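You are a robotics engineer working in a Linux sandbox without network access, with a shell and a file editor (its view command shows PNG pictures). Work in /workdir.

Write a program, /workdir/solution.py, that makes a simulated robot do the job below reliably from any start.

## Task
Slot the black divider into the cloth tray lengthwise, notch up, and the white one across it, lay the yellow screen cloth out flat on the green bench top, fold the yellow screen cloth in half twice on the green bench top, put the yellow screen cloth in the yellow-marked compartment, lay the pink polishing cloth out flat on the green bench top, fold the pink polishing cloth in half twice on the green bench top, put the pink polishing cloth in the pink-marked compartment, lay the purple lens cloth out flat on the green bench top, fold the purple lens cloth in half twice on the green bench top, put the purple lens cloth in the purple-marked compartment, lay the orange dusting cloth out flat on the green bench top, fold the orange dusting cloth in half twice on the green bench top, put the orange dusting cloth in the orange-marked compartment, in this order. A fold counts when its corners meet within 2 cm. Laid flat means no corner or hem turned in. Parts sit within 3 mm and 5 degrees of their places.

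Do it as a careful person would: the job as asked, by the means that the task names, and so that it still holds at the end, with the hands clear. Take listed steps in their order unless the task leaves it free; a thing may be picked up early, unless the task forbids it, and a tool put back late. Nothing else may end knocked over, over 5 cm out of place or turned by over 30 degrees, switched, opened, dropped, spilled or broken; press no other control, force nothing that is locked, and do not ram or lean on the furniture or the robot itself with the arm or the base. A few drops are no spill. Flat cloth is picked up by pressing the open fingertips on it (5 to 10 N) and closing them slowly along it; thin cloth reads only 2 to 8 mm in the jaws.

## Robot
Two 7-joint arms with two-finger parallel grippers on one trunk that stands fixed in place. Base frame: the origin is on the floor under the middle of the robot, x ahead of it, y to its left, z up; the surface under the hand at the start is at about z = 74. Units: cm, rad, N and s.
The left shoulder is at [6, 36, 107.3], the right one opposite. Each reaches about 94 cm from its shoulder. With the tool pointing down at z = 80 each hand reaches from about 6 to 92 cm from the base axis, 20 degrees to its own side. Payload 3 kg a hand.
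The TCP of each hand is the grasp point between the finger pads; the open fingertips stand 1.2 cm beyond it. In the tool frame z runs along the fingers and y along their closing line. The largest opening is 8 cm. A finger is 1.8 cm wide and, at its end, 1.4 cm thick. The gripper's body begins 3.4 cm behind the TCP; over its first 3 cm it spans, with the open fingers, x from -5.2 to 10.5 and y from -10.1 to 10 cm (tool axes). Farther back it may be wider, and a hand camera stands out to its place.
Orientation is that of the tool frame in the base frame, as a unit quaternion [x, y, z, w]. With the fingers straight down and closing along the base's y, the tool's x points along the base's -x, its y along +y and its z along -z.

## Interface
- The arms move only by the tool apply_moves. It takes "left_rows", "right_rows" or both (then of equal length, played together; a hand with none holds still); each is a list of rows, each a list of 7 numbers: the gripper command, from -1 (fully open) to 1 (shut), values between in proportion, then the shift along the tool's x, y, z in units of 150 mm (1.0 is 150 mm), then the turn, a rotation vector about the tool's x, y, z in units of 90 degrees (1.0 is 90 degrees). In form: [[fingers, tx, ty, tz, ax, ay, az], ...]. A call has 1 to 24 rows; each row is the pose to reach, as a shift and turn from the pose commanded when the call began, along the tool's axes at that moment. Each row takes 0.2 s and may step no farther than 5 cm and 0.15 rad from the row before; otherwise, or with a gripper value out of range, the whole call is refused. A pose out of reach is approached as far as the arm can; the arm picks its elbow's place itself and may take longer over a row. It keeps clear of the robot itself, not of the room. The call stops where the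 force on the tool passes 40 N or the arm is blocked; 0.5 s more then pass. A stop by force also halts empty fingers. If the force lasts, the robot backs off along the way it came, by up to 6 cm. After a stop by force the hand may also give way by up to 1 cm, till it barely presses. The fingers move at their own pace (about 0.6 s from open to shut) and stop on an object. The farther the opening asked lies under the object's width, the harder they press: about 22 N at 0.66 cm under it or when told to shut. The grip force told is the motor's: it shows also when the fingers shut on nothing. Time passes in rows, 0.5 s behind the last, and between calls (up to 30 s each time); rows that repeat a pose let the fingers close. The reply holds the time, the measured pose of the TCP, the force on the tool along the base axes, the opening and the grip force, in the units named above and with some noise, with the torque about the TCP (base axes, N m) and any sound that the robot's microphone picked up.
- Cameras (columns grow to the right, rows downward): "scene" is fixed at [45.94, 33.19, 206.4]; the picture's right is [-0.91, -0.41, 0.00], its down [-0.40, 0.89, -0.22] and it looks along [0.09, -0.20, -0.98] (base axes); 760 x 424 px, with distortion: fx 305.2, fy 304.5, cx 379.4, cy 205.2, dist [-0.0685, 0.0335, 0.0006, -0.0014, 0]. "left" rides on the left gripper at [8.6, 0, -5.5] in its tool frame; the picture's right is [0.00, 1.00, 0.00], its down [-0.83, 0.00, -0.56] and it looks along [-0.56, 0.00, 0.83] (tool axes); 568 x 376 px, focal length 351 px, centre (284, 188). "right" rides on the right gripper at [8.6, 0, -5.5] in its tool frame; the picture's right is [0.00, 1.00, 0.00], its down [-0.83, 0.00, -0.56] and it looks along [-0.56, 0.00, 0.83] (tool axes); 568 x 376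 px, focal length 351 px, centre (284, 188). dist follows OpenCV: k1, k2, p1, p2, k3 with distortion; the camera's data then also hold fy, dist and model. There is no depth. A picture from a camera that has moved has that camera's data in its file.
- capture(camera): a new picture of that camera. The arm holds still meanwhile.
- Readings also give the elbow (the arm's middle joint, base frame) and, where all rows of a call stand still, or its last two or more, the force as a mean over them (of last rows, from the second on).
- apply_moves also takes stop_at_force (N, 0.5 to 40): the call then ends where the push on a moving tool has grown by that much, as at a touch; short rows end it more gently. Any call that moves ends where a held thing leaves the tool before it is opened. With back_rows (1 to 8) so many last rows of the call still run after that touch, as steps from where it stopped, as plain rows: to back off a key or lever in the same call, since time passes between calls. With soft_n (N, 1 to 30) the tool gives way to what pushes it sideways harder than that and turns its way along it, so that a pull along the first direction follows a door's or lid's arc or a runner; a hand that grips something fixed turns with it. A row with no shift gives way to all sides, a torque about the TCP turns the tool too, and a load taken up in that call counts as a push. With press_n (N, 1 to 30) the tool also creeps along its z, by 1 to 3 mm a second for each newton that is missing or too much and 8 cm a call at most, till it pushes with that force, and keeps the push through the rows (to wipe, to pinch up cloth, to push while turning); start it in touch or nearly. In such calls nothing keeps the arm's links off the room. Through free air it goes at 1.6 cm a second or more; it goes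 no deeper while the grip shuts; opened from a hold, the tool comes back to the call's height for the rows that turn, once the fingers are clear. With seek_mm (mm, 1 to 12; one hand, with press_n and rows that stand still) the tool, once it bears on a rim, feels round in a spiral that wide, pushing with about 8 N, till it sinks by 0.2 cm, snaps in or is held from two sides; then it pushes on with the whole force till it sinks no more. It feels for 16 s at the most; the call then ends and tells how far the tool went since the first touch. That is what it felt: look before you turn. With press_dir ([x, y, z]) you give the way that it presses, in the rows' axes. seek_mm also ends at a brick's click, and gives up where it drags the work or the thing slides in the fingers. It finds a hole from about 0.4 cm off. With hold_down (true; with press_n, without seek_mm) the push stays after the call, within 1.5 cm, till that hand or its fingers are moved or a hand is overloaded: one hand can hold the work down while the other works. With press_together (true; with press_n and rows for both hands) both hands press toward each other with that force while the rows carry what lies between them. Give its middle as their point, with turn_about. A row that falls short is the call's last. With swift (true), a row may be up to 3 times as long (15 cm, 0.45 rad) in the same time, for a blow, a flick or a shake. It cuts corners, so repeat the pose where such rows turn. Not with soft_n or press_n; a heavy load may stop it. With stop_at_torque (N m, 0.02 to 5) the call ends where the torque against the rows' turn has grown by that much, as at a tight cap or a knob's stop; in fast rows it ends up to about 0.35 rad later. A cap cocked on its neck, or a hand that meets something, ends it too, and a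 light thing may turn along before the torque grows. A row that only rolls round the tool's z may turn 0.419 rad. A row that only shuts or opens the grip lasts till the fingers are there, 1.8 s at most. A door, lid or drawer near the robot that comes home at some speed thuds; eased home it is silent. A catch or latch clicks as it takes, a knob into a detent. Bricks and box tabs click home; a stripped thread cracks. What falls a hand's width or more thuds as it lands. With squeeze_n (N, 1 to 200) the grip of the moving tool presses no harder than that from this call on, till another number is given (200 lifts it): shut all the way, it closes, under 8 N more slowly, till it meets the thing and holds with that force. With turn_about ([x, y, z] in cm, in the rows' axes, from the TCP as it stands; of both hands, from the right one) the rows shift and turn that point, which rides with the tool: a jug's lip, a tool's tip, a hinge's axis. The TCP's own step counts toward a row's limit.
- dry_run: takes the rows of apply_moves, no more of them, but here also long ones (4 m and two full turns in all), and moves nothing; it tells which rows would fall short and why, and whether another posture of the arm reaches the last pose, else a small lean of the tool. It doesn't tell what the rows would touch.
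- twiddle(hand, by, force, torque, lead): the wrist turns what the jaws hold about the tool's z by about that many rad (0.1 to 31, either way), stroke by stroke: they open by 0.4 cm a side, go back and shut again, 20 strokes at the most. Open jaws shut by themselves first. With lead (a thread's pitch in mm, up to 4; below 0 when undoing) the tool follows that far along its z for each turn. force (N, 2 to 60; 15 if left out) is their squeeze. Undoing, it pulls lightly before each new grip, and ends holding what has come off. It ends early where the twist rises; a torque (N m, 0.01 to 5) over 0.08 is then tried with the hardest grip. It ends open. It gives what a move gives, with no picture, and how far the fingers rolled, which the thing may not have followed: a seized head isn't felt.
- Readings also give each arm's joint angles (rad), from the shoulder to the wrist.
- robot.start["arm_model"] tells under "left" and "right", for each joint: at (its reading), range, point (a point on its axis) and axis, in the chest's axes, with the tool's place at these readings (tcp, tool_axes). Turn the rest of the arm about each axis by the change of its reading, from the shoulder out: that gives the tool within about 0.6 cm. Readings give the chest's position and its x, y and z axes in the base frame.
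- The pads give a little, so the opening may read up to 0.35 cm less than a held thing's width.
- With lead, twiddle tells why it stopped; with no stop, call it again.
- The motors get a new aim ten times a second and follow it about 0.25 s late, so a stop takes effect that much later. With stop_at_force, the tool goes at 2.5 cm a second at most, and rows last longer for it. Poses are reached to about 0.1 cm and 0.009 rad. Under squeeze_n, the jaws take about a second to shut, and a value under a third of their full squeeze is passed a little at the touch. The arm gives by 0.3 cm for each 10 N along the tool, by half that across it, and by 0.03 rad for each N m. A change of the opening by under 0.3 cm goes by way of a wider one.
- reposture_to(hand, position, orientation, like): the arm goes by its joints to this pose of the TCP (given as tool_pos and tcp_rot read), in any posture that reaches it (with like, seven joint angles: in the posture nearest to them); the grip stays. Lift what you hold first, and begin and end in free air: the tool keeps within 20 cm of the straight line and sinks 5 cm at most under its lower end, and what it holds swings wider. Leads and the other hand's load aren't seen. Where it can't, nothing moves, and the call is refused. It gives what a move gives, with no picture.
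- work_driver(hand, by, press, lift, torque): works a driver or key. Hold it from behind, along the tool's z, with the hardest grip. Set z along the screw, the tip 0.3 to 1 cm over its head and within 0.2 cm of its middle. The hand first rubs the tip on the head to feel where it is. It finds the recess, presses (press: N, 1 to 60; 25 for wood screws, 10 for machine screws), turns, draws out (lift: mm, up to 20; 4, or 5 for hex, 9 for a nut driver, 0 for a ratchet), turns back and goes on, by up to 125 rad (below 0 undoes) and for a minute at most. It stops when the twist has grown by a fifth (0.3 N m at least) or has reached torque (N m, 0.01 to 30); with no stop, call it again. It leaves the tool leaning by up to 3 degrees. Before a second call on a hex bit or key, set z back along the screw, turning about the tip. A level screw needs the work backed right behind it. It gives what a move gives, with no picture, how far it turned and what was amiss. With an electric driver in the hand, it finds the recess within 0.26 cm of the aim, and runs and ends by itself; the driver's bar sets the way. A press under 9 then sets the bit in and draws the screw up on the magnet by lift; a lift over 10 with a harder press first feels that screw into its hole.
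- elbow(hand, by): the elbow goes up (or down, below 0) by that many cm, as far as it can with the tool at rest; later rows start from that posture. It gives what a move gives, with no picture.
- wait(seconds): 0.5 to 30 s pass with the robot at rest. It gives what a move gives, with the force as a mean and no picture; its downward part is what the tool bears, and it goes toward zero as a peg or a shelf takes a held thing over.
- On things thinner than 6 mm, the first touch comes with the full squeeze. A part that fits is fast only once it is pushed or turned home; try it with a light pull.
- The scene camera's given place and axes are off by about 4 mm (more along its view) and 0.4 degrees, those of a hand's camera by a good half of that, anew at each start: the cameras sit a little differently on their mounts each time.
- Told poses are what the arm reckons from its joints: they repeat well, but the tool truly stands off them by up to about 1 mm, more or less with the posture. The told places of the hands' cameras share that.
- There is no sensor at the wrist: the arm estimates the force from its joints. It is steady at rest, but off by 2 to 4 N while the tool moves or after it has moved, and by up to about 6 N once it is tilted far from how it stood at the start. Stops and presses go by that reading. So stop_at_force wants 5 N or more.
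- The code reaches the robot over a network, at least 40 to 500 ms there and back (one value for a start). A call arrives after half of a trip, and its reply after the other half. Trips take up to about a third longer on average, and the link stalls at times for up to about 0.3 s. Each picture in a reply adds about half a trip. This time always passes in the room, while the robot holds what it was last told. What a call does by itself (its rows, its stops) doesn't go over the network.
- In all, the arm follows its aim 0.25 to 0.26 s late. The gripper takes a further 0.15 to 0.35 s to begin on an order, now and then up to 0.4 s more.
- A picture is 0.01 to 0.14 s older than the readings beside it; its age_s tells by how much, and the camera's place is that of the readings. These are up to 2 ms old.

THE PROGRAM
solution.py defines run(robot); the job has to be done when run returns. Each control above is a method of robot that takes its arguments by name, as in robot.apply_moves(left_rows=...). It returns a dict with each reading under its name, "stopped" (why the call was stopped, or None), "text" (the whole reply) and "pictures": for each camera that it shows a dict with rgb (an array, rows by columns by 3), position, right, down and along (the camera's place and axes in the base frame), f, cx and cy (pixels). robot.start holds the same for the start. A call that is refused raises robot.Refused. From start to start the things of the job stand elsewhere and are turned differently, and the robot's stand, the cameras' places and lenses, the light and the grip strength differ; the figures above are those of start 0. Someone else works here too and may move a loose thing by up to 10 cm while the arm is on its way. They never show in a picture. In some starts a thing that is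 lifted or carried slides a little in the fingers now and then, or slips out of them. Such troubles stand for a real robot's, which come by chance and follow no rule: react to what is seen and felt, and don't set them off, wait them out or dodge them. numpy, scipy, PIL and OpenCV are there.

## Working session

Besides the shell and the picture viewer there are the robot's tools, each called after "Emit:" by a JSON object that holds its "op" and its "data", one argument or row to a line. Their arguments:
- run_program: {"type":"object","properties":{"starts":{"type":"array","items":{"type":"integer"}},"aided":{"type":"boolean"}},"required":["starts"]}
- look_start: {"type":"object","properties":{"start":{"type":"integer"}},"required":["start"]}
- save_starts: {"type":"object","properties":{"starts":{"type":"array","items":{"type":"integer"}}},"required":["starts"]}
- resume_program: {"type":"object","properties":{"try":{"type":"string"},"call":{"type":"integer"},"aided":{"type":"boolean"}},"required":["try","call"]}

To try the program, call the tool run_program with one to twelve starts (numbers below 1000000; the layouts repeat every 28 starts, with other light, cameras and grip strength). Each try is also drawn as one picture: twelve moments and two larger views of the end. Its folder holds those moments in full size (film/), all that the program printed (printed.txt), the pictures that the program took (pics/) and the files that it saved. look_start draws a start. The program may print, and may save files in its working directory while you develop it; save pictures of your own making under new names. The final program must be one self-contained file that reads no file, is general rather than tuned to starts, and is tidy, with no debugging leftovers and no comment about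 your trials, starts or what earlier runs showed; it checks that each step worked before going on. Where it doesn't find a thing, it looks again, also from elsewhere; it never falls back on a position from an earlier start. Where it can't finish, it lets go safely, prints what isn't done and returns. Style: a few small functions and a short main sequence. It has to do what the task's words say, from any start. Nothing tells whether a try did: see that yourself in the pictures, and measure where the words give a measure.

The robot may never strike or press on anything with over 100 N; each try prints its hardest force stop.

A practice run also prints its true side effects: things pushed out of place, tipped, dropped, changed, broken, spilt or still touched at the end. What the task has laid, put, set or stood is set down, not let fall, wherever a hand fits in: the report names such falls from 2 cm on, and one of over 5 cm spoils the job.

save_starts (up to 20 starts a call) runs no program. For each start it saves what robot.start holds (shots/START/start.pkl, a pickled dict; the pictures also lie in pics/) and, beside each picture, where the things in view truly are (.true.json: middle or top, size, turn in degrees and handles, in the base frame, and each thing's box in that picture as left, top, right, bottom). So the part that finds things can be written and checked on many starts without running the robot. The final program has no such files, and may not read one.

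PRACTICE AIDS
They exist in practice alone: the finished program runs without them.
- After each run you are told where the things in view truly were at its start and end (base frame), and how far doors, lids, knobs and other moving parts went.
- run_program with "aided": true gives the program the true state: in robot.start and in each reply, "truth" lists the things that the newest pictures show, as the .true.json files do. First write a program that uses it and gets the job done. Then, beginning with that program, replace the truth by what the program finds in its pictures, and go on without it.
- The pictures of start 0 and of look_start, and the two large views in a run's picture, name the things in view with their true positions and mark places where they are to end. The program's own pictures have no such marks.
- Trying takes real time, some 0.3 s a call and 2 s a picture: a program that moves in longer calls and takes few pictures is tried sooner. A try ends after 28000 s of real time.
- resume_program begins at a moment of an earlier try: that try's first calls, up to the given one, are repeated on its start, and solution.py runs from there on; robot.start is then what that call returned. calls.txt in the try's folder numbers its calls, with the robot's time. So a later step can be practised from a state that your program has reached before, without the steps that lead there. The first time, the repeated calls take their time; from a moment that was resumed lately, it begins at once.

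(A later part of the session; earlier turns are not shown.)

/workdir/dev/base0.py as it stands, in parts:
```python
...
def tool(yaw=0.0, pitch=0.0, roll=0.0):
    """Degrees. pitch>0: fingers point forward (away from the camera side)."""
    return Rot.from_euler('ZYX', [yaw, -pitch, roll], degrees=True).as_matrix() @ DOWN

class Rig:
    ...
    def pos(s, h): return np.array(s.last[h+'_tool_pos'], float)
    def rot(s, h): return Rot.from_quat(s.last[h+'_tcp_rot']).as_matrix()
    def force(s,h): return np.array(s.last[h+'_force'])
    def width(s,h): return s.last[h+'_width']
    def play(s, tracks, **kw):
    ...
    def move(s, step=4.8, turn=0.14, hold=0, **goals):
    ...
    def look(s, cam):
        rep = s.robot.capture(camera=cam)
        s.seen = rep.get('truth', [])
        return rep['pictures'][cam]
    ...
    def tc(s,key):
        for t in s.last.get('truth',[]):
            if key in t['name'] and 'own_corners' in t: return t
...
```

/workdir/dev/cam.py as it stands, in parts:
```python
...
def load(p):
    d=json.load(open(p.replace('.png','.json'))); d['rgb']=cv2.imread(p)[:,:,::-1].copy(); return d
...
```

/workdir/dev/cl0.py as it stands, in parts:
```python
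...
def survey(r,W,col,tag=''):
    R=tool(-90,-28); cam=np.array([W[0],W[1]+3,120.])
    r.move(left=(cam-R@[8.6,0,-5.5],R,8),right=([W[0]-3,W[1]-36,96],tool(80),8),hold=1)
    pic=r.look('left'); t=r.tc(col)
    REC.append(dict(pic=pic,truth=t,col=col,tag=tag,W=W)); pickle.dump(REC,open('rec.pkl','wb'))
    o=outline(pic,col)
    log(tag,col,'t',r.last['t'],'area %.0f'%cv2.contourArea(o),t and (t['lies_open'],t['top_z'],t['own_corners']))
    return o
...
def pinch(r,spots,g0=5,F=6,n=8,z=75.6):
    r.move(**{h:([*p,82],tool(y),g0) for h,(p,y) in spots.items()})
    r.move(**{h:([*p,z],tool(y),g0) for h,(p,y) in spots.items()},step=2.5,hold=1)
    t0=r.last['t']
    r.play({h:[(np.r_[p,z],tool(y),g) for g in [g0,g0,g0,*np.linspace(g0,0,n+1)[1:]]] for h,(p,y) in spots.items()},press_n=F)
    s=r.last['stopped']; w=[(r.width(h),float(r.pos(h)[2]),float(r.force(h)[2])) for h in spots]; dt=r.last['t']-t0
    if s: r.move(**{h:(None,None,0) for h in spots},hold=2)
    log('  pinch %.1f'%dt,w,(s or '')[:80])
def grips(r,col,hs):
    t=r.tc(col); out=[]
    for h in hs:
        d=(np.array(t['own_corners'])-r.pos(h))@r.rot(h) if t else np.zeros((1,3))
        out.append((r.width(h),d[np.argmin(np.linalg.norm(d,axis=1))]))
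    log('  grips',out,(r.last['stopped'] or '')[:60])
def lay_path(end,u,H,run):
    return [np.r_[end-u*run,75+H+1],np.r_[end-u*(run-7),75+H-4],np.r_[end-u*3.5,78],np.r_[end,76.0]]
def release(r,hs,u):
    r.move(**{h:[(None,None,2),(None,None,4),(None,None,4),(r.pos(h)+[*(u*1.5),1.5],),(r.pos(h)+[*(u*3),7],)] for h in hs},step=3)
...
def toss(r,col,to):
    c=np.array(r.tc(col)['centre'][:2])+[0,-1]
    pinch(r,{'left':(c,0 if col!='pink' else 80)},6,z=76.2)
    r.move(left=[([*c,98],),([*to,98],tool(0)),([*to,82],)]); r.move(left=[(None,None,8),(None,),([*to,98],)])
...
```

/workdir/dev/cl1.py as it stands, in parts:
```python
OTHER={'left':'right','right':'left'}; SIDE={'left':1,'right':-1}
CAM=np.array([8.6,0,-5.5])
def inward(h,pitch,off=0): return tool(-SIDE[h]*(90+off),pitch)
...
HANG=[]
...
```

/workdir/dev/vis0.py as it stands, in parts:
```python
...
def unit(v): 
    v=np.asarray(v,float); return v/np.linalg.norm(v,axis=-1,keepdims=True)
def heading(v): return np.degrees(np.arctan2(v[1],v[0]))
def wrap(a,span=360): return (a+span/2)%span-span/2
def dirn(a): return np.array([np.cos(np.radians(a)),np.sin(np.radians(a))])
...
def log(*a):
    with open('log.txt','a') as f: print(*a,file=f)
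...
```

View /workdir/view/b.png

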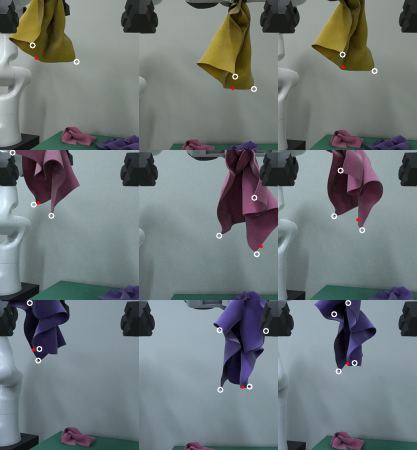

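```bash
cd /workdir; cat > dev/cl2.py <<'EOF'
TOP=125.
def note(r,tag):
    log('   ',tag,'t',r.last['t'],'w',r.width('left'),r.width('right'),'F',r.force('left'),r.force('right'),(r.last['stopped'] or '')[:70])
def spin_views(r,holder,col,axis,drop):
    h=OTHER[holder]; R=inward(h,56,12); cam=np.r_[axis-33*dirn(-SIDE[h]*102),TOP-drop]; views=[]
    for a in (-90,-60,-30,0,30,60,90):
        r.move(**{holder:([*axis,TOP],inward(holder,0,a)),h:(cam-R@CAM,R,8)},hold=1)
        if r.last['stopped']: note(r,'spin')
        views.append(dict(pic=r.look(h),pos=r.pos(holder),rot=r.rot(holder),corners=np.array(r.tc(col)['own_corners'])))
    HANG.append(dict(views=views,col=col,holder=holder)); pickle.dump(HANG,open('hang.pkl','wb'))
    c=views[-1]['corners']-r.pos(holder)
    log(' hang t',r.last['t'],'drop',-c[:,2],'r',np.linalg.norm(c[:,:2],axis=1),'az',np.array([wrap(heading(x)+SIDE[holder]*180) for x in c]),'wobble',np.ptp([(v['corners']-v['pos'])@v['rot'] for v in views],axis=0).max(1))
    return c
def grab(r,holder,col,axis,i,c,up,depth):
    h=OTHER[holder]; app=-SIDE[h]*102
    yaw=-SIDE[holder]*180+app+180-heading(c); y0=-SIDE[holder]*90; yaw=y0+np.clip(wrap(yaw-y0),-140,140)
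    R=inward(h,90,12); z=TOP+c[2]
    r.move(**{holder:[(None,tool((yaw+2*y0)/2)),(None,tool(yaw))],h:[(None,R),(np.r_[axis-17*dirn(app),z],R,6)]},hold=3)
    p=np.array(r.tc(col)['own_corners'][i])+[*(dirn(app)*depth),up]
    r.move(**{h:[(p-4*R[:,2]-[0,0,1],),(p,)]},step=2,hold=1)
    r.move(**{h:[(None,None,g) for g in (3,0)]},hold=1)
    grips(r,col,[h]); log('   yaw',yaw-y0)
    return np.linalg.norm(r.pos(h)-r.pos(holder)),yaw
def level(r,holder,d,mid,yaw,pitch):
    h=OTHER[holder]; g={h:[],holder:[]}; m0=(r.pos(h)+r.pos(holder))/2; v0=unit(r.pos(holder)-r.pos(h)); y0=-SIDE[holder]*90
    for k in (1/3,2/3,1):
        v=unit(v0*(1-k)+np.array([0,SIDE[holder],0])*k)*d/2; m=m0+(mid-m0)*k
        g[holder].append((m+v,tool(yaw+(y0-yaw)*min(1,1.5*k),pitch*k))); g[h].append((m-v,inward(h,90+(pitch-90)*k)))
    r.move(**g,step=4); note(r,'level')
def spread(r,col,axis):
    holder='left'
    for k in range(5):
        h=OTHER[holder]
        c=spin_views(r,holder,col,axis,20 if k else 15)
        if k and c[:,2].min()<-28:
            o=np.argsort(c[:,2])[1:3]; i=min(o,key=lambda i:abs(wrap(heading(c[i])+SIDE[holder]*180)))
            d,yaw=grab(r,holder,col,axis,i,c[i],0.8,0.6); side=True
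        else:
            i=np.argmin(c[:,2]); d,yaw=grab(r,holder,col,axis,i,c[i],1.3,0.3); side=False
        if r.width(h)<0.08: 
            r.move(**{h:[(None,None,8),(r.pos(h)-[0,-SIDE[h]*8,1],)]}); continue
        log('  d',d)
        if side:
            level(r,holder,d,np.r_[axis,108],yaw,15); return d
        level(r,holder,d-1,np.r_[axis,114],yaw,45)
        r.move(**{holder:[(None,None,6),(None,),(None,),(r.pos(holder)+[0,SIDE[holder]*14,0],None,8),(r.pos(holder)+[0,SIDE[holder]*20,-4],)],h:[(None,),(None,),(None,),(r.pos(h)+[0,0,5],),([*axis,TOP],inward(h,0))]},step=4); note(r,'handover')
def lay(r,W,d,u):
    e=np.array([0,d/2,0]); path=lay_path(W+u*11,u,23,28); path=[path[0]+[0,0,3]]+path
    r.move(left=(path[0]+e,inward('left',12)),right=(path[0]-e,inward('right',12)),step=3,hold=3)
    r.move(left=[(q+e,) for q in path],right=[(q-e,) for q in path],step=2.5); note(r,'laid')
    release(r,['left','right'],u)
def pinch2(r,spots,g0=5,F=6,n=8,z=75.6):
    r.move(**{h:[([*p,86],R,g0)] for h,(p,R) in spots.items()})
    r.move(**{h:([*p,z],R,g0) for h,(p,R) in spots.items()},step=3,hold=1)
    r.play({h:[(np.r_[p,z],R,g) for g in [g0,g0,g0,*np.linspace(g0,0,n+1)[1:]]] for h,(p,R) in spots.items()},press_n=F)
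    note(r,'pinch')
    if r.last['stopped']: r.move(**{h:(None,None,0) for h in spots},hold=2)
def quad(o):
    b=cv2.boxPoints(cv2.minAreaRect(o)); m=b.mean(0)
    return np.array([b[np.argmax((b-m)@d)] for d in ((-1,1),(-1,-1),(1,-1),(1,1))],float)
def cs(r,col,tag): log('    corners',tag,np.array(r.tc(col)['own_corners']).tolist())
def fold1(r,col,q):
    u=unit(q[3]-q[0]); e=unit(q[1]-q[0]); y=heading(e); L=np.linalg.norm(q[3]-q[0])
    a={'left':q[0]+e*1.4+u*0.3,'right':q[1]-e*1.4+u*0.3}
    pinch2(r,{'left':(a['left'],tool(y,8)),'right':(a['right'],tool(y+180,8))},4)
    grips(r,col,['left','right']); cs(r,col,'pinched')
    D=L-2
    r.move(**{h:[([*(p+u*s),z],) for s,z in ((1,78),(D*.35,84),(D*.6,84.5),(D-2,78.5),(D,76.3))] for h,p in a.items()},step=2); note(r,'fold1'); cs(r,col,'over')
    release(r,['left','right'],u)
def fold2(r,col,q):
    u=unit(q[1]-q[0]); L=np.linalg.norm(q[1]-q[0]); p=q[0]*.45+q[3]*.55+u*0.3
    pinch2(r,{'left':(p,tool(heading(u)+90))},4); cs(r,col,'pinched')
    D=L-2
    r.move(left=[([*(p+u*s),z],) for s,z in ((1,78),(D*.35,84),(D*.6,84.5),(D-2,79),(D,76.6))],step=2); note(r,'fold2'); cs(r,col,'over')
    release(r,['left'],u)
def stow(r,col,q,goal):
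    u=unit(q[0]-q[1]); p=q[1]*.45+q[2]*.55+u*0.3
    pinch2(r,{'left':(p,tool(heading(u)-90))},5,z=76); cs(r,col,'pinched')
    u2=np.array([0,-1.]); end=goal+u2*5
    r.move(left=[([*(p+u),80],),([*(p+u*6),93],),([*(end-u2*11),93],tool(0))],step=3,hold=2); cs(r,col,'hanging')
    r.move(left=[([*(end-u2*11),87],),([*(end-u2*6),84],),([*(end-u2*2),80],),([*end,76.8],)],step=2); note(r,'stow')
    r.move(left=[(None,None,2),(None,),(None,),(r.pos('left')+[0,0,10],)],step=2); cs(r,col,'stowed')
EOF
cat > dev/e5.py <<'EOF'
def run(robot):
    r = Rig(robot); col='yellow'
    off=[t for t in robot.start['truth'] if t['name']=='cloth tray'][0]['centre'][1]+31
    W=np.array([45.,11+off]); axis=np.array([50.,0])
    c=np.array(r.tc(col)['centre'][:2])
    r.move(right=([50,-45,104],tool(80,0)))
    toss(r,'orange',[80,33+off])
    pinch(r,{'left':(c,-90)},6,z=76.0)
    r.move(left=[([*c,100],),([*axis,TOP],inward('left',0))],right=[([55,-35,102],tool(100)),([55,-30,108],tool(105,50))],step=4)
    d=spread(r,col,axis)
    lay(r,W,d,np.array([1.,0]))
    o=survey(r,W,col,'flat')
    if r.tc(col)['lies_open']<0.9: return
    fold1(r,col,quad(o)); o=survey(r,W,col,'f1')
    fold2(r,col,quad(o)); o=survey(r,W,col,'f2')
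    r.move(right=([45,-62,104],tool(60,0)))
    stow(r,col,quad(o),np.array([36.3,-22.8+off]))
EOF
python3 - <<'EOF'
import json
t=json.load(open('/workdir/shots/0/pics/000_scene.true.json'))
print(str(t)[:1500])
EOF
cat dev/base0.py dev/vis0.py dev/cl0.py dev/cl1.py dev/cl2.py dev/e5.py > solution.py; python3 -m py_compile solution.py
```

```text
{'time_s': 0.0, 'things': [{'name': 'black divider', 'centre': [67.7, -9.7, 76.5], 'size': [34.2, 0.4, 3.4], 'yaw': -82.0, 'tilt': 0, 'foot_top_z': [74.8, 78.2], 'box': [365, 129, 387, 199]}, {'name': 'white divider', 'centre': [72.9, -8.9, 76.5], 'size': [32.2, 0.4, 3.4], 'yaw': -82.0, 'tilt': 0, 'foot_top_z': [74.8, 78.2], 'box': [353, 127, 375, 194]}, {'name': 'yellow screen cloth', 'centre': [35.2, 27.4, 75.7], 'corners': [[31.0, 31.3, 76.4], [36.6, 16.1, 74.2], [40.1, 18.8, 74.5], [38.6, 34.2, 76.3]], 'top_z': 78.5, 'own_corners': [[38.9, 26.5, 74.1], [34.3, 35.1, 74.1], [31.3, 21.8, 74.6], [36.6, 16.1, 74.2]], 'lies_open': 0.22, 'box': [397, 245, 423, 288]}, {'name': 'green bench top', 'top': [63.0, 2.5, 74.0], 'size': [119.0, 78.0], 'yaw': 90.0}, {'name': 'yellow-marked compartment', 'top': [36.3, -22.8, 74.4], 'size': [15.8, 16.8], 'yaw': -90.0}, {'name': 'pink polishing cloth', 'centre': [37.8, 51.6, 75.8], 'corners': [[32.3, 45.5, 74.4], [46.1, 45.3, 74.2], [47.0, 55.9, 74.8], [33.4, 63.5, 74.1]], 'top_z': 80.7, 'own_corners': [[39.9, 44.9, 74.1], [32.3, 53.0, 74.1], [33.4, 63.5, 74.1], [42.4, 48.2, 74.2]], 'lies_open': 0.38, 'box': [356, 299, 400, 353]}, {'name': 'pink-marked compartment', 'top': [53.7, -22.8, 74.4], 'size': [15.8, 16.8], 'yaw': -90.0}, {'name': 'purple lens cloth', 'centre': [61.0, 49.8, 75.4], 'corners': [[47.9, 46.8, 76.1], [61.2, 40.9, 74.1], [68.6, 51.7, 75.3], [56.7, 59.9, 74.1]], 'top_z': 79.1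, 'own_corners': [[62.9, 53.8, 74.1], [56.7, 59.9
```

```bash
cd /workdir; sed -i "s/off=\[t for.*/off=[t for t in robot.start['truth'] if t['name']=='green bench top'][0]['top'][1]-2.5/" dev/e5.py; cat dev/base0.py dev/vis0.py dev/cl0.py dev/cl1.py dev/cl2.py dev/e5.py > solution.py; python3 -m py_compile solution.py
```

```text
(no output)
```

Emit:
{"op": "run_program", "data": {
  "starts": [0,1,3,6,12,17],
  "aided": true
}}

```text
start 0: the program crashed; ended at 201 s after 101 calls; force stops 11, the hardest at 54 N; side effects: cl tray is still touched; picture: runs/011_start0/film.png
truly, at the start (base frame, cm): black divider middle [67.7, -9.7, 76.5], turned -82.0 degrees; white divider middle [72.9, -8.9, 76.5], turned -82.0 degrees; yellow screen cloth middle [35.2, 27.4, 75.7], its own corners [[38.9, 26.5, 74.1], [34.3, 35.1, 74.1], [31.3, 21.8, 74.6], [36.6, 16.1, 74.2]], 22% lying open; green bench top top [63.0, 2.5, 74.0], turned 90.0 degrees; yellow-marked compartment top [36.3, -22.8, 74.4], turned -90.0 degrees; pink polishing cloth middle [37.8, 51.6, 75.8], its own corners [[39.9, 44.9, 74.1], [32.3, 53.0, 74.1], [33.4, 63.5, 74.1], [42.4, 48.2, 74.2]], 38% lying open; pink-marked compartment top [53.7, -22.8, 74.4], turned -90.0 degrees; purple lens cloth middle [61.0, 49.8, 75.4], its own corners [[62.9, 53.8, 74.1], [56.7, 59.9, 74.1], [47.9, 46.8, 76.1], [59.7, 43.5, 74.1]], 40% lying open; purple-marked compartment top [36.3, -39.2, 74.4], turned -90.0 degrees; orange dusting cloth middle [63.4, 23.1, 75.5], its own corners [[59.5, 16.4, 74.1], [54.2, 22.7, 74.1], [57.7, 34.4, 74.2], [76.5, 25.1, 74.1]], 42% lying open; orange-marked compartment top [53.7, -39.2, 74.4], turned -90.0 degrees; cloth tray middle [45.0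, -31.0, 76.0], turned -90.0 degrees; divider stand middle [70.3, -9.3, 75.0], turned -82.0 degrees
truly, at the end (base frame, cm): black divider middle [67.7, -9.7, 76.5], turned -82.0 degrees; white divider middle [72.9, -8.9, 76.5], turned -82.0 degrees; yellow screen cloth middle [50.5, -0.4, 75.6], its own corners [[52.9, -5.4, 74.1], [47.2, 5.1, 74.2], [49.3, -3.8, 74.1], [53.6, -14.4, 75.3]], 38% lying open; green bench top top [63.0, 2.5, 74.0], turned 90.0 degrees; pink polishing cloth middle [37.8, 51.6, 75.8], its own corners [[39.9, 44.9, 74.1], [32.3, 53.0, 74.1], [33.4, 63.5, 74.1], [42.4, 48.2, 74.2]], 38% lying open; purple lens cloth middle [61.0, 49.8, 75.4], its own corners [[62.9, 53.8, 74.1], [56.7, 59.9, 74.1], [47.9, 46.8, 76.1], [59.7, 43.5, 74.1]], 40% lying open; orange dusting cloth middle [79.7, 33.5, 76.5], its own corners [[82.5, 27.2, 74.1], [71.7, 30.4, 74.2], [76.1, 36.2, 74.1], [85.4, 37.9, 74.1]], 22% lying open; cloth tray middle [45.0, -31.0, 76.0], turned -90.0 degrees; divider stand middle [70.3, -9.3, 75.0], turned -82.0 degrees
Traceback (most recent call last):
  File "solution.py", line 359, in run
    lay(r,W,d,np.array([1.,0]))
    ~~~^^^^^^^^^^^^^^^^^^^^^^^^
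  File "solution.py", line 314, in lay
    e=np.array([0,d/2,0]); path=lay_path(W+u*11,u,23,28); path=[path[0]+[0,0,3]]+path
                  ~^~
TypeError: unsupported operand type(s) for /: 'NoneType' and 'int'

start 1: the program crashed; ended at 151 s after 101 calls; force stops 12, the hardest at 78 N; side effects: cl tray is still touched; picture: runs/011_start1/film.png
truly, at the start (base frame, cm): black divider middle [68.5, -10.6, 76.5], turned -100.0 degrees; white divider middle [73.6, -11.5, 76.5], turned -100.0 degrees; yellow screen cloth middle [35.2, 27.4, 75.7], its own corners [[38.9, 26.5, 74.1], [34.3, 35.1, 74.1], [31.3, 21.8, 74.6], [36.6, 16.1, 74.2]], 22% lying open; green bench top top [63.0, 2.5, 74.0], turned 90.0 degrees; yellow-marked compartment top [36.3, -22.8, 74.4], turned -90.0 degrees; pink polishing cloth middle [37.9, 51.6, 75.8], its own corners [[39.9, 44.9, 74.1], [32.4, 53.0, 74.1], [33.5, 63.5, 74.1], [42.5, 48.2, 74.2]], 38% lying open; pink-marked compartment top [53.7, -22.8, 74.4], turned -90.0 degrees; purple lens cloth middle [60.5, 53.3, 75.7], its own corners [[62.2, 56.0, 74.1], [56.0, 61.4, 74.3], [48.4, 55.0, 74.1], [61.7, 44.2, 74.1]], 38% lying open; purple-marked compartment top [36.3, -39.2, 74.4], turned -90.0 degrees; orange dusting cloth middle [62.9, 28.4, 75.9], its own corners [[59.0, 22.2, 74.1], [55.3, 27.8, 74.1], [54.7, 37.2, 74.4], [73.9, 32.8, 74.1]], 37% lying open; orange-marked compartment top [53.7, -39.2, 74.4], turned -90.0 degrees; cloth tray middle [45.0, -31.0, 76.0], turned -90.0 degrees; divider stand middle [71.0, -11.1, 75.0], turned -100.0 degrees
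truly, at the end (base frame, cm): black divider middle [68.5, -10.6, 76.5], turned -100.0 degrees; white divider middle [73.6, -11.5, 76.5], turned -100.0 degrees; yellow screen cloth middle [49.7, 1.3, 75.3], its own corners [[55.9, -2.9, 74.1], [40.2, 7.5, 74.1], [57.6, 1.4, 74.1], [57.2, -9.4, 74.2]], 39% lying open; green bench top top [63.0, 2.5, 74.0], turned 90.0 degrees; pink polishing cloth middle [37.9, 51.6, 75.8], its own corners [[39.9, 44.9, 74.1], [32.4, 53.0, 74.1], [33.5, 63.5, 74.1], [42.5, 48.2, 74.2]], 38% lying open; pink-marked compartment top [53.7, -22.8, 74.4], turned -90.0 degrees; purple lens cloth middle [60.5, 53.3, 75.7], its own corners [[62.2, 56.0, 74.1], [56.0, 61.4, 74.3], [48.4, 55.0, 74.1], [61.7, 44.2, 74.1]], 38% lying open; orange dusting cloth middle [80.2, 32.4, 76.5], its own corners [[82.3, 25.9, 77.3], [75.3, 27.8, 74.4], [73.8, 35.5, 74.1], [80.7, 36.3, 74.2]], 19% lying open; cloth tray middle [45.0, -31.0, 76.0], turned -90.0 degrees; divider stand middle [71.0, -11.1, 75.0], turned -100.0 degrees
Traceback (most recent call last):
  File "solution.py", line 359, in run
    lay(r,W,d,np.array([1.,0]))
    ~~~^^^^^^^^^^^^^^^^^^^^^^^^
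  File "solution.py", line 314, in lay
    e=np.array([0,d/2,0]); path=lay_path(W+u*11,u,23,28); path=[path[0]+[0,0,3]]+path
                  ~^~
TypeError: unsupported operand type(s) for /: 'NoneType' and 'int'

start 3: the program crashed; ended at 156 s after 101 calls; force stops 12, the hardest at 56 N; side effects: cl tray is still touched; picture: runs/011_start3/film.png
truly, at the start (base frame, cm): black divider middle [67.9, -8.5, 76.5], turned -89.0 degrees; white divider middle [73.1, -8.3, 76.5], turned -89.0 degrees; yellow screen cloth middle [35.2, 27.4, 75.7], its own corners [[38.9, 26.5, 74.1], [34.3, 35.1, 74.1], [31.3, 21.8, 74.6], [36.6, 16.1, 74.2]], 22% lying open; green bench top top [63.0, 2.5, 74.0], turned 90.0 degrees; yellow-marked compartment top [36.3, -22.8, 74.4], turned -90.0 degrees; pink polishing cloth middle [37.8, 51.6, 75.8], its own corners [[39.9, 44.9, 74.1], [32.3, 53.0, 74.1], [33.4, 63.5, 74.1], [42.4, 48.2, 74.2]], 38% lying open; pink-marked compartment top [53.7, -22.8, 74.4], turned -90.0 degrees; purple lens cloth middle [60.7, 52.6, 76.0], its own corners [[60.5, 53.0, 74.5], [56.7, 59.7, 74.1], [48.8, 48.2, 74.1], [64.5, 42.7, 74.1]], 39% lying open; purple-marked compartment top [36.3, -39.2, 74.4], turned -90.0 degrees; orange dusting cloth middle [60.5, 26.4, 76.0], its own corners [[59.0, 19.7, 74.1], [53.0, 26.0, 74.1], [51.5, 34.6, 74.8], [72.0, 30.4, 74.1]], 38% lying open; orange-marked compartment top [53.7, -39.2, 74.4], turned -90.0 degrees; cloth tray middle [45.0, -31.0, 76.0], turned -90.0 degrees; divider stand middle [70.5, -8.4, 75.0], turned -89.0 degrees
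truly, at the end (base frame, cm): black divider middle [67.9, -8.5, 76.5], turned -89.0 degrees; white divider middle [73.1, -8.3, 76.5], turned -89.0 degrees; yellow screen cloth middle [50.1, -0.7, 75.3], its own corners [[48.6, -9.4, 74.1], [47.6, 5.5, 74.1], [56.6, 10.9, 74.1], [54.6, -10.4, 74.1]], 41% lying open; green bench top top [63.0, 2.5, 74.0], turned 90.0 degrees; yellow-marked compartment top [36.3, -22.8, 74.4], turned -90.0 degrees; pink polishing cloth middle [37.8, 51.6, 75.8], its own corners [[39.9, 44.9, 74.1], [32.3, 53.0, 74.1], [33.4, 63.5, 74.1], [42.4, 48.2, 74.2]], 38% lying open; pink-marked compartment top [53.7, -22.8, 74.4], turned -90.0 degrees; purple lens cloth middle [60.7, 52.6, 76.0], its own corners [[60.5, 53.0, 74.5], [56.7, 59.7, 74.1], [48.8, 48.2, 74.1], [64.5, 42.7, 74.1]], 39% lying open; orange dusting cloth middle [80.6, 31.2, 76.2], its own corners [[79.6, 30.7, 74.1], [75.8, 27.6, 74.1], [70.2, 35.3, 74.7], [87.5, 35.1, 74.1]], 26% lying open; cloth tray middle [45.0, -31.0, 76.0], turned -90.0 degrees; divider stand middle [70.5, -8.4, 75.0], turned -89.0 degrees
Traceback (most recent call last):
  File "solution.py", line 359, in run
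    lay(r,W,d,np.array([1.,0]))
    ~~~^^^^^^^^^^^^^^^^^^^^^^^^
  File "solution.py", line 314, in lay
    e=np.array([0,d/2,0]); path=lay_path(W+u*11,u,23,28); path=[path[0]+[0,0,3]]+path
                  ~^~
TypeError: unsupported operand type(s) for /: 'NoneType' and 'int'

start 6: the program crashed; ended at 168 s after 102 calls; force stops 12, the hardest at 62 N; side effects: cl tray is still touched; picture: runs/011_start6/film.png
truly, at the start (base frame, cm): black divider middle [68.1, -2.9, 76.5], turned -87.0 degrees; white divider middle [73.3, -2.6, 76.5], turned -87.0 degrees; yellow screen cloth middle [35.2, 27.4, 75.7], its own corners [[38.9, 26.5, 74.1], [34.3, 35.1, 74.1], [31.3, 21.8, 74.6], [36.6, 16.1, 74.2]], 22% lying open; green bench top top [63.0, 2.5, 74.0], turned 90.0 degrees; yellow-marked compartment top [36.3, -22.8, 74.4], turned -90.0 degrees; pink polishing cloth middle [37.8, 51.6, 75.8], its own corners [[39.9, 44.9, 74.1], [32.3, 53.0, 74.1], [33.4, 63.5, 74.1], [42.4, 48.2, 74.2]], 38% lying open; pink-marked compartment top [53.7, -22.8, 74.4], turned -90.0 degrees; purple lens cloth middle [58.6, 43.3, 75.7], its own corners [[60.7, 46.8, 74.1], [55.1, 52.8, 74.1], [46.5, 45.6, 74.1], [58.0, 35.7, 74.1]], 38% lying open; orange dusting cloth middle [69.5, 28.8, 75.6], its own corners [[67.0, 22.9, 74.1], [62.4, 28.9, 74.1], [60.0, 35.0, 74.5], [81.0, 35.1, 74.1]], 40% lying open; orange-marked compartment top [53.7, -39.2, 74.4], turned -90.0 degrees; cloth tray middle [45.0, -31.0, 76.0], turned -90.0 degrees; divider stand middle [70.7, -2.7, 75.0], turned -87.0 degrees
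truly, at the end (base frame, cm): black divider middle [68.1, -2.9, 76.5], turned -87.0 degrees; white divider middle [73.3, -2.6, 76.5], turned -87.0 degrees; yellow screen cloth middle [48.7, 1.8, 75.6], its own corners [[43.6, 4.3, 74.1], [52.5, 4.0, 74.1], [57.6, -1.4, 74.1], [46.8, -8.5, 74.1]], 32% lying open; green bench top top [63.0, 2.5, 74.0], turned 90.0 degrees; yellow-marked compartment top [36.3, -22.8, 74.4], turned -90.0 degrees; pink polishing cloth middle [37.8, 51.6, 75.8], its own corners [[39.9, 44.9, 74.1], [32.3, 53.0, 74.1], [33.4, 63.5, 74.1], [42.4, 48.2, 74.2]], 38% lying open; pink-marked compartment top [53.7, -22.8, 74.4], turned -90.0 degrees; purple lens cloth middle [58.6, 43.3, 75.7], its own corners [[60.7, 46.8, 74.1], [55.1, 52.8, 74.1], [46.5, 45.6, 74.1], [58.0, 35.7, 74.1]], 38% lying open; purple-marked compartment top [36.3, -39.2, 74.4], turned -90.0 degrees; orange dusting cloth middle [79.5, 32.3, 76.0], its own corners [[79.4, 26.6, 75.2], [72.8, 28.3, 74.1], [74.5, 35.8, 74.1], [85.4, 36.3, 74.1]], 24% lying open; cloth tray middle [45.0, -31.0, 76.0], turned -90.0 degrees; divider stand middle [70.7, -2.7, 75.0], turned -87.0 degrees
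Traceback (most recent call last):
  File "solution.py", line 359, in run
    lay(r,W,d,np.array([1.,0]))
    ~~~^^^^^^^^^^^^^^^^^^^^^^^^
  File "solution.py", line 314, in lay
    e=np.array([0,d/2,0]); path=lay_path(W+u*11,u,23,28); path=[path[0]+[0,0,3]]+path
                  ~^~
TypeError: unsupported operand type(s) for /: 'NoneType' and 'int'

start 12: the program crashed; ended at 191 s after 101 calls; force stops 12, the hardest at 65 N; side effects: cl tray is still touched; picture: runs/011_start12/film.png
truly, at the start (base frame, cm): black divider middle [68.8, -0.5, 76.5], turned -89.0 degrees; white divider middle [74.0, -0.4, 76.5], turned -89.0 degrees; yellow screen cloth middle [35.2, 27.4, 75.7], its own corners [[38.9, 26.5, 74.1], [34.3, 35.1, 74.1], [31.3, 21.8, 74.6], [36.6, 16.1, 74.2]], 22% lying open; green bench top top [63.0, 2.5, 74.0], turned 90.0 degrees; yellow-marked compartment top [36.3, -22.8, 74.4], turned -90.0 degrees; pink polishing cloth middle [37.9, 51.6, 75.8], its own corners [[39.9, 44.9, 74.1], [32.4, 53.0, 74.1], [33.5, 63.5, 74.1], [42.5, 48.2, 74.2]], 38% lying open; pink-marked compartment top [53.7, -22.8, 74.4], turned -90.0 degrees; purple lens cloth middle [63.2, 50.3, 75.3], its own corners [[65.6, 53.7, 74.1], [60.1, 61.3, 74.1], [49.9, 46.6, 74.1], [62.9, 42.6, 74.1]], 43% lying open; orange dusting cloth middle [66.4, 24.8, 75.4], its own corners [[63.5, 17.2, 74.4], [58.8, 23.2, 74.1], [59.0, 36.1, 74.6], [78.7, 28.7, 74.2]], 43% lying open; orange-marked compartment top [53.7, -39.2, 74.4], turned -90.0 degrees; cloth tray middle [45.0, -31.0, 76.0], turned -90.0 degrees; divider stand middle [71.4, -0.4, 75.0], turned -89.0 degrees
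truly, at the end (base frame, cm): black divider middle [68.8, -0.5, 76.5], turned -89.0 degrees; white divider middle [74.0, -0.4, 76.5], turned -89.0 degrees; yellow screen cloth middle [50.9, -1.9, 75.7], its own corners [[44.9, 1.7, 74.1], [50.5, -2.1, 74.1], [58.7, -6.5, 74.1], [49.0, -9.5, 74.8]], 25% lying open; green bench top top [63.0, 2.5, 74.0], turned 90.0 degrees; yellow-marked compartment top [36.3, -22.8, 74.4], turned -90.0 degrees; pink polishing cloth middle [37.9, 51.6, 75.8], its own corners [[39.9, 44.9, 74.1], [32.4, 53.0, 74.1], [33.5, 63.5, 74.1], [42.5, 48.2, 74.2]], 38% lying open; pink-marked compartment top [53.7, -22.8, 74.4], turned -90.0 degrees; purple lens cloth middle [63.2, 50.3, 75.3], its own corners [[65.6, 53.7, 74.1], [60.1, 61.3, 74.1], [49.9, 46.6, 74.1], [62.9, 42.6, 74.1]], 43% lying open; purple-marked compartment top [36.3, -39.2, 74.4], turned -90.0 degrees; orange dusting cloth middle [79.7, 33.0, 76.4], its own corners [[79.7, 29.1, 74.2], [76.8, 31.4, 74.1], [75.8, 33.9, 74.1], [88.3, 32.9, 74.4]], 26% lying open; cloth tray middle [45.0, -31.0, 76.0], turned -90.0 degrees; divider stand middle [71.4, -0.4, 75.0], turned -89.0 degrees
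Traceback (most recent call last):
  File "solution.py", line 359, in run
    lay(r,W,d,np.array([1.,0]))
    ~~~^^^^^^^^^^^^^^^^^^^^^^^^
  File "solution.py", line 314, in lay
    e=np.array([0,d/2,0]); path=lay_path(W+u*11,u,23,28); path=[path[0]+[0,0,3]]+path
                  ~^~
TypeError: unsupported operand type(s) for /: 'NoneType' and 'int'

start 17: the program crashed; ended at 159 s after 101 calls; force stops 12, the hardest at 83 N; side effects: cl tray is still touched; picture: runs/011_start17/film.png
truly, at the start (base frame, cm): black divider middle [68.6, -7.6, 76.5], turned -95.0 degrees; white divider middle [73.8, -8.0, 76.5], turned -95.0 degrees; yellow screen cloth middle [35.2, 27.4, 75.7], its own corners [[38.9, 26.5, 74.1], [34.3, 35.1, 74.1], [31.3, 21.8, 74.6], [36.6, 16.1, 74.2]], 22% lying open; green bench top top [63.0, 2.5, 74.0], turned 90.0 degrees; yellow-marked compartment top [36.3, -22.8, 74.4], turned -90.0 degrees; pink polishing cloth middle [37.9, 51.6, 75.8], its own corners [[39.9, 44.9, 74.1], [32.4, 53.0, 74.1], [33.5, 63.5, 74.1], [42.5, 48.2, 74.2]], 38% lying open; pink-marked compartment top [53.7, -22.8, 74.4], turned -90.0 degrees; purple lens cloth middle [60.6, 54.2, 75.7], its own corners [[62.8, 56.2, 74.1], [56.8, 64.9, 75.6], [55.6, 56.0, 76.1], [62.6, 47.1, 74.1]], 36% lying open; purple-marked compartment top [36.3, -39.2, 74.4], turned -90.0 degrees; orange dusting cloth middle [63.7, 23.3, 75.4], its own corners [[61.2, 16.1, 74.3], [57.1, 21.6, 74.1], [53.0, 31.2, 74.2], [75.2, 29.0, 74.1]], 42% lying open; orange-marked compartment top [53.7, -39.2, 74.4], turned -90.0 degrees; cloth tray middle [45.0, -31.0, 76.0], turned -90.0 degrees; divider stand middle [71.2, -7.8, 75.0], turned -95.0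 degrees
truly, at the end (base frame, cm): black divider middle [68.6, -7.6, 76.5], turned -95.0 degrees; white divider middle [73.8, -8.0, 76.5], turned -95.0 degrees; yellow screen cloth middle [47.3, 0.0, 76.1], its own corners [[40.6, -5.6, 74.1], [52.3, 7.8, 74.1], [47.2, -0.2, 74.1], [38.4, -9.7, 74.1]], 30% lying open; green bench top top [63.0, 2.5, 74.0], turned 90.0 degrees; yellow-marked compartment top [36.3, -22.8, 74.4], turned -90.0 degrees; pink polishing cloth middle [37.9, 51.6, 75.8], its own corners [[39.9, 44.9, 74.1], [32.4, 53.0, 74.1], [33.5, 63.5, 74.1], [42.5, 48.2, 74.2]], 38% lying open; pink-marked compartment top [53.7, -22.8, 74.4], turned -90.0 degrees; purple lens cloth middle [60.6, 54.2, 75.7], its own corners [[62.8, 56.2, 74.1], [56.8, 64.9, 75.6], [55.6, 56.0, 76.1], [62.6, 47.1, 74.1]], 36% lying open; orange dusting cloth middle [81.1, 33.9, 76.5], its own corners [[81.2, 29.3, 74.1], [79.0, 32.3, 74.1], [75.4, 30.8, 74.1], [83.5, 37.9, 75.1]], 25% lying open; cloth tray middle [45.0, -31.0, 76.0], turned -90.0 degrees; divider stand middle [71.2, -7.8, 75.0], turned -95.0 degrees
Traceback (most recent call last):
  File "solution.py", line 359, in run
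    lay(r,W,d,np.array([1.,0]))
    ~~~^^^^^^^^^^^^^^^^^^^^^^^^
  File "solution.py", line 314, in lay
    e=np.array([0,d/2,0]); path=lay_path(W+u*11,u,23,28); path=[path[0]+[0,0,3]]+path
                  ~^~
TypeError: unsupported operand type(s) for /: 'NoneType' and 'int'
```

```bash
cd /workdir; for d in runs/011_*; do echo == $d; cat $d/log.txt | cut -c1-220; done
```

```text
== runs/011_start0
  pinch 8.6 [(0.65, 75.51, 7.8)] 
  pinch 4.8 [(1.2, 75.65, 6.9)] 
 hang t 56.3 drop [ 3.29  8.99  3.29 10.59] r [1.03 9.7  4.97 2.47] az [ 48.55 168.89 -22.85  36.59] wobble [0.46 0.63 0.66 0.67]
  grips [(0.2, array([ 0.25, -0.04,  1.  ]))] 
   yaw -24.5910882673993
  d 9.906119320904626
    level t 73.1 w 0.4 0.2 F [-0.1  0.2  1.7] [-0.2 -1.5  1.4] 
    handover t 77.4 w 7.96 0.2 F [0.3 2.9 0.8] [-1.  -1.8 -0.6] 
 hang t 97.5 drop [50.87 50.77 50.87 49.67] r [ 6.16  5.79  3.91 14.88] az [117.98 -60.96  79.52 103.96] wobble [11.65 10.82  7.79 29.  ]
  grips [(0.0, array([ 8.47, -0.31,  4.05]))] 
   yaw 72.95501089991185
 hang t 127.9 drop [50.95 50.85 50.95 49.75] r [ 6.11  5.84  3.79 14.8 ] az [119.08 -62.12  80.44 104.36] wobble [11.44 11.02  7.37 28.6 ]
  grips [(0.0, array([ 8.93, -0.33,  4.08]))] 
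   yaw 74.11803641712874
 hang t 158.3 drop [50.9 50.8 50.9 49.7] r [ 6.12  5.83  3.85 14.83] az [118.28 -61.28  79.54 104.05] wobble [11.84 10.61  7.39 28.98]
  grips [(0.0, array([ 8.75, -0.24,  3.83]))] 
   yaw 73.27967320213054
 hang t 189.1 drop [50.89 50.79 50.89 49.69] r [ 6.17  5.78  3.89 14.88] az [118.27 -61.26  79.93 104.08] wobble [11.04 11.4   7.56 28.76]
  grips [(0.0, array([ 9.01, -0.28,  4.  ]))] 
   yaw 73.2630074172817
== runs/011_start1
  pinch 4.2 [(0.64, 76.36, 6.8)] 
  pinch 9.4 [(0.81, 75.88, 5.2)] 
 hang t 47.6 drop [ 3.1  5.3  3.6 10.7] r [ 1.05 10.17  4.84  2.53] az [  59.78 -168.71  -39.64   16.29] wobble [0.67 1.45 0.7  1.52]
  grips [(0.17, array([ 0.66,  0.02, -1.58]))] 
   yaw -4.287363394623526
  d 9.817820532073304
    level t 58.0 w 0.49 0.17 F [ 1.3 -0.7  1.3] [-0.7 -1.   2.1] 
    handover t 61.9 w 8.0 0.17 F [ 0.4 -0.4  2.4] [-0.5  0.5 -0.4] 
 hang t 75.9 drop [50.94 50.94 50.94 50.84] r [ 6.63 12.3   7.81 11.86] az [ 154.44  -37.8  -169.38  127.87] wobble [12.39 22.07 15.1  21.13]
  grips [(0.0, array([ 9.8 , -5.25,  8.06]))] 
   yaw 49.80145424392151
 hang t 98.1 drop [50.88 50.88 50.88 50.78] r [ 6.53 12.38  7.7  11.8 ] az [ 153.94  -37.45 -169.3   127.42] wobble [12.65 21.86 15.45 20.68]
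  grips [(0.0, array([ 9.78, -5.13,  7.55]))] 
   yaw 49.4529229280011
 hang t 120.0 drop [50.96 50.96 50.96 50.86] r [ 6.61 12.3   7.74 11.88] az [ 153.59  -37.34 -169.88  127.41] wobble [12.65 21.88 15.2  21.05]
  grips [(0.0, array([10.23, -5.1 ,  7.68]))] 
   yaw 49.33570672860904
 hang t 141.9 drop [50.92 50.92 50.92 50.82] r [ 6.57 12.33  7.7  11.86] az [ 153.43  -37.22 -169.83  127.26] wobble [11.98 22.55 15.1  21.61]
  grips [(0.0, array([ 9.55, -5.29,  7.82]))] 
   yaw 49.222997233573835
== runs/011_start12
  pinch 9.9 [(0.78, 75.46, 5.8)] 
  pinch 4.1 [(0.82, 75.66, 6.1)] 
 hang t 56.9 drop [ 2.11  7.81  2.81 10.71] r [ 4.09 10.76  5.78  4.49] az [ 54.56 168.04 -39.39  61.09] wobble [0.69 0.71 1.62 0.64]
  grips [(0.2, array([ 1.35,  0.07, -0.18]))] 
   yaw -49.0941513767595
  d 10.172025363711988
    level t 68.2 w 0.31 0.2 F [ 2.9 -0.7 -0.9] [-0.8 -1.8 -0.4] 
    handover t 72.6 w 7.99 0.2 F [ 0.7  0.3 -1.5] [-0.5 -0.4 -1. ] 
 hang t 91.3 drop [50.88 50.88 50.88 50.18] r [ 5.39  2.11 10.83  9.5 ] az [-18.94 103.71 143.45  83.96] wobble [10.2   4.23 19.66 18.99]
  grips [(0.0, array([ 9.18,  3.28, 10.08]))] 
   yaw -91.7069610040798
 hang t 121.8 drop [50.88 50.88 50.88 50.18] r [ 5.35  2.18 10.89  9.57] az [-18.3  103.78 143.21  84.12] wobble [10.75  3.48 21.26 18.09]
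  grips [(0.0, array([9.31, 3.06, 9.93]))] 
   yaw -91.78159723565369
 hang t 150.8 drop [50.9 50.9 50.9 50.2] r [ 5.39  2.09 10.83  9.48] az [-19.17 104.1  143.56  84.01] wobble [10.73  3.43 21.19 18.04]
  grips [(0.0, array([8.59, 3.35, 9.91]))] 
   yaw -92.10263483973347
 hang t 180.6 drop [50.9 50.9 50.9 50.2] r [ 5.33  2.18 10.91  9.56] az [-18.5  104.61 143.35  84.3 ] wobble [10.6   3.54 21.27 18.14]
  grips [(0.0, array([8.88, 3.13, 9.7 ]))] 
   yaw -92.60981942972705
== runs/011_start17
  pinch 9.1 [(0.79, 75.75, 7.0)] 
  pinch 8.7 [(0.79, 75.76, 5.6)] 
 hang t 52.4 drop [ 2.93  5.53  3.03 10.13] r [ 1.04 10.09  5.77  3.67] az [  59.51 -176.59  -31.32   20.76] wobble [0.57 0.99 0.75 0.75]
  grips [(0.22, array([ 0.06, -0.02,  0.36]))] 
   yaw -8.757146363986976
  d 9.394056631722
    level t 67.0 w 0.47 0.22 F [0.8 0.8 2.5] [2.8 0.4 1. ] 
    handover t 71.0 w 7.96 0.22 F [-0.5  0.9  1.1] [ 2.  -0.2 -1.3] 
 hang t 84.5 drop [50.87 50.87 50.87 50.87] r [10.84  8.24  2.73 15.01] az [  30.56 -106.72    2.31   39.81] wobble [20.43 16.37  5.88 26.59]
  grips [(0.0, array([ 9.26, 13.52, 11.76]))] 
   yaw 9.692627003037842
 hang t 106.4 drop [50.9 50.9 50.9 50.9] r [10.88  8.18  2.75 15.06] az [  30.74 -106.69    3.33   39.91] wobble [20.37 15.64  5.61 26.55]
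  grips [(0.0, array([ 8.92, 13.76, 11.91]))] 
   yaw 8.670181271148294
 hang t 128.5 drop [50.88 50.88 50.88 50.88] r [10.91  8.14  2.77 15.09] az [  30.89 -106.7     4.14   40.  ] wobble [20.29 15.78  5.6  26.46]
  grips [(0.0, array([ 9.09, 13.44, 11.78]))] 
   yaw 7.855376258895717
 hang t 151.0 drop [50.89 50.89 50.89 50.89] r [10.99  8.12  2.87 15.16] az [  30.58 -106.      3.8    39.73] wobble [20.09 15.61  5.45 26.25]
  grips [(0.0, array([ 9.22, 13.55, 11.84]))] 
   yaw 8.199221934910042
== runs/011_start3
  pinch 4.4 [(0.67, 75.72, 7.5)] 
  pinch 5.9 [(0.37, 75.71, 3.8)] 
 hang t 45.9 drop [4.14 7.94 3.64 9.44] r [ 3.52 10.26  5.34  4.79] az [ 58.84 160.59 -25.41  -9.5 ] wobble [0.28 0.5  0.44 0.42]
  grips [(0.18, array([ 1.38, -0.05,  0.67]))] 
   yaw 21.50168721695576
  d 9.176159327300285
    level t 56.9 w 0.34 0.18 F [-1.7 -3.   2.7] [ 1.2 -1.8  0.3] 
    handover t 60.8 w 7.98 0.18 F [ 0.  -1.8  1.7] [0.3 1.1 0.4] 
 hang t 75.6 drop [50.91 50.91 50.91 50.91] r [ 9.53  5.94 12.74 11.44] az [  81.98  -66.89 -121.56  114.1 ] wobble [18.49 11.8  23.83 21.35]
  grips [(0.0, array([ 9.24, -1.93,  7.96]))] 
   yaw 78.89012219064142
 hang t 98.9 drop [50.91 50.91 50.91 50.91] r [ 9.52  5.98 12.73 11.39] az [  81.61  -66.44 -121.28  113.87] wobble [18.61 11.26 23.89 21.91]
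  grips [(0.0, array([ 9.48, -1.96,  7.98]))] 
   yaw 78.43647315062117
 hang t 122.1 drop [50.88 50.88 50.88 50.88] r [ 9.47  6.05 12.77 11.33] az [  81.37  -66.4  -121.03  113.85] wobble [18.98 11.28 23.62 21.87]
  grips [(0.0, array([ 9.83, -1.99,  7.81]))] 
   yaw 78.40318285279369
 hang t 145.8 drop [50.83 50.83 50.83 50.83] r [ 9.53  6.   12.7  11.37] az [  81.31  -66.   -121.09  113.64] wobble [18.89 11.69 23.79 21.5 ]
  grips [(0.0, array([ 9.78, -1.86,  7.86]))] 
   yaw 77.99871903438702
== runs/011_start6
  pinch 9.8 [(0.8, 75.62, 5.8)] 
  pinch 9.2 [(0.66, 75.66, 6.3)] 
 hang t 54.0 drop [ 3.99  7.79  3.99 10.99] r [2.55 9.58 4.49 3.57] az [ 86.4  164.63 -39.58  52.74] wobble [0.44 0.77 0.33 0.82]
  grips [(0.19, array([ 1.35, -0.05,  0.34]))] 
   yaw -40.74471054642288
  d 10.347994974873151
    level t 64.1 w 0.36 0.19 F [-1.8 -1.  -4.1] [ 0.  -0.7 -1.8] 
    handover t 68.1 w 7.97 0.19 F [-2.5 -0.5 -0.7] [-0.6 -1.1 -2.2] 
 hang t 82.3 drop [50.89 50.89 50.89 50.89] r [7.72 4.73 7.73 9.07] az [ -33.96 -121.94  169.64   69.35] wobble [13.97  9.06 15.12 17.14]
  grips [(0.0, array([ 8.49,  5.75, 11.26]))] 
   yaw 133.94112148142557
 hang t 108.9 drop [50.95 50.95 50.95 50.95] r [7.71 4.67 7.71 9.13] az [ -33.53 -121.95  169.23   69.28] wobble [14.49  8.72 15.27 17.47]
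  grips [(0.0, array([ 9.74,  5.39, 11.42]))] 
   yaw 133.953331639834
 hang t 133.3 drop [50.9 50.9 50.9 50.9] r [7.69 4.72 7.75 9.08] az [ -33.92 -122.28  169.52   69.51] wobble [14.04  8.65 15.36 17.5 ]
  grips [(0.0, array([ 9.86,  5.59, 11.41]))] 
   yaw 134.27564431457768
 hang t 156.7 drop [50.94 50.94 50.94 50.94] r [7.78 4.68 7.65 9.1 ] az [ -33.63 -121.11  169.53   68.88] wobble [14.47  8.96 15.11 17.16]
  grips [(0.0, array([ 9.74,  5.52, 11.15]))] 
   yaw 133.11061467131793
```

```bash
cd /workdir; python3 - <<'EOF'
s=open('dev/cl2.py').read()
s=s.replace("note(r,'handover')\n","note(r,'handover')\n        holder=h\n")
s=s.replace("        if k and c[:,2].min()<-28:","        if c[:,2].min()<-40: return None\n        if k and c[:,2].min()<-28:")
open('dev/cl2.py','w').write(s)
s=open('dev/e5.py').read()
s=s.replace("    lay(r,W","    if d is None: return\n    lay(r,W")
open('dev/e5.py','w').write(s)
EOF
grep -n "holder=h" dev/cl2.py; cat dev/base0.py dev/vis0.py dev/cl0.py dev/cl1.py dev/cl2.py dev/e5.py > solution.py; python3 -m py_compile solution.py
```

```text
10:    HANG.append(dict(views=views,col=col,holder=holder)); pickle.dump(HANG,open('hang.pkl','wb'))
48:        holder=h
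```

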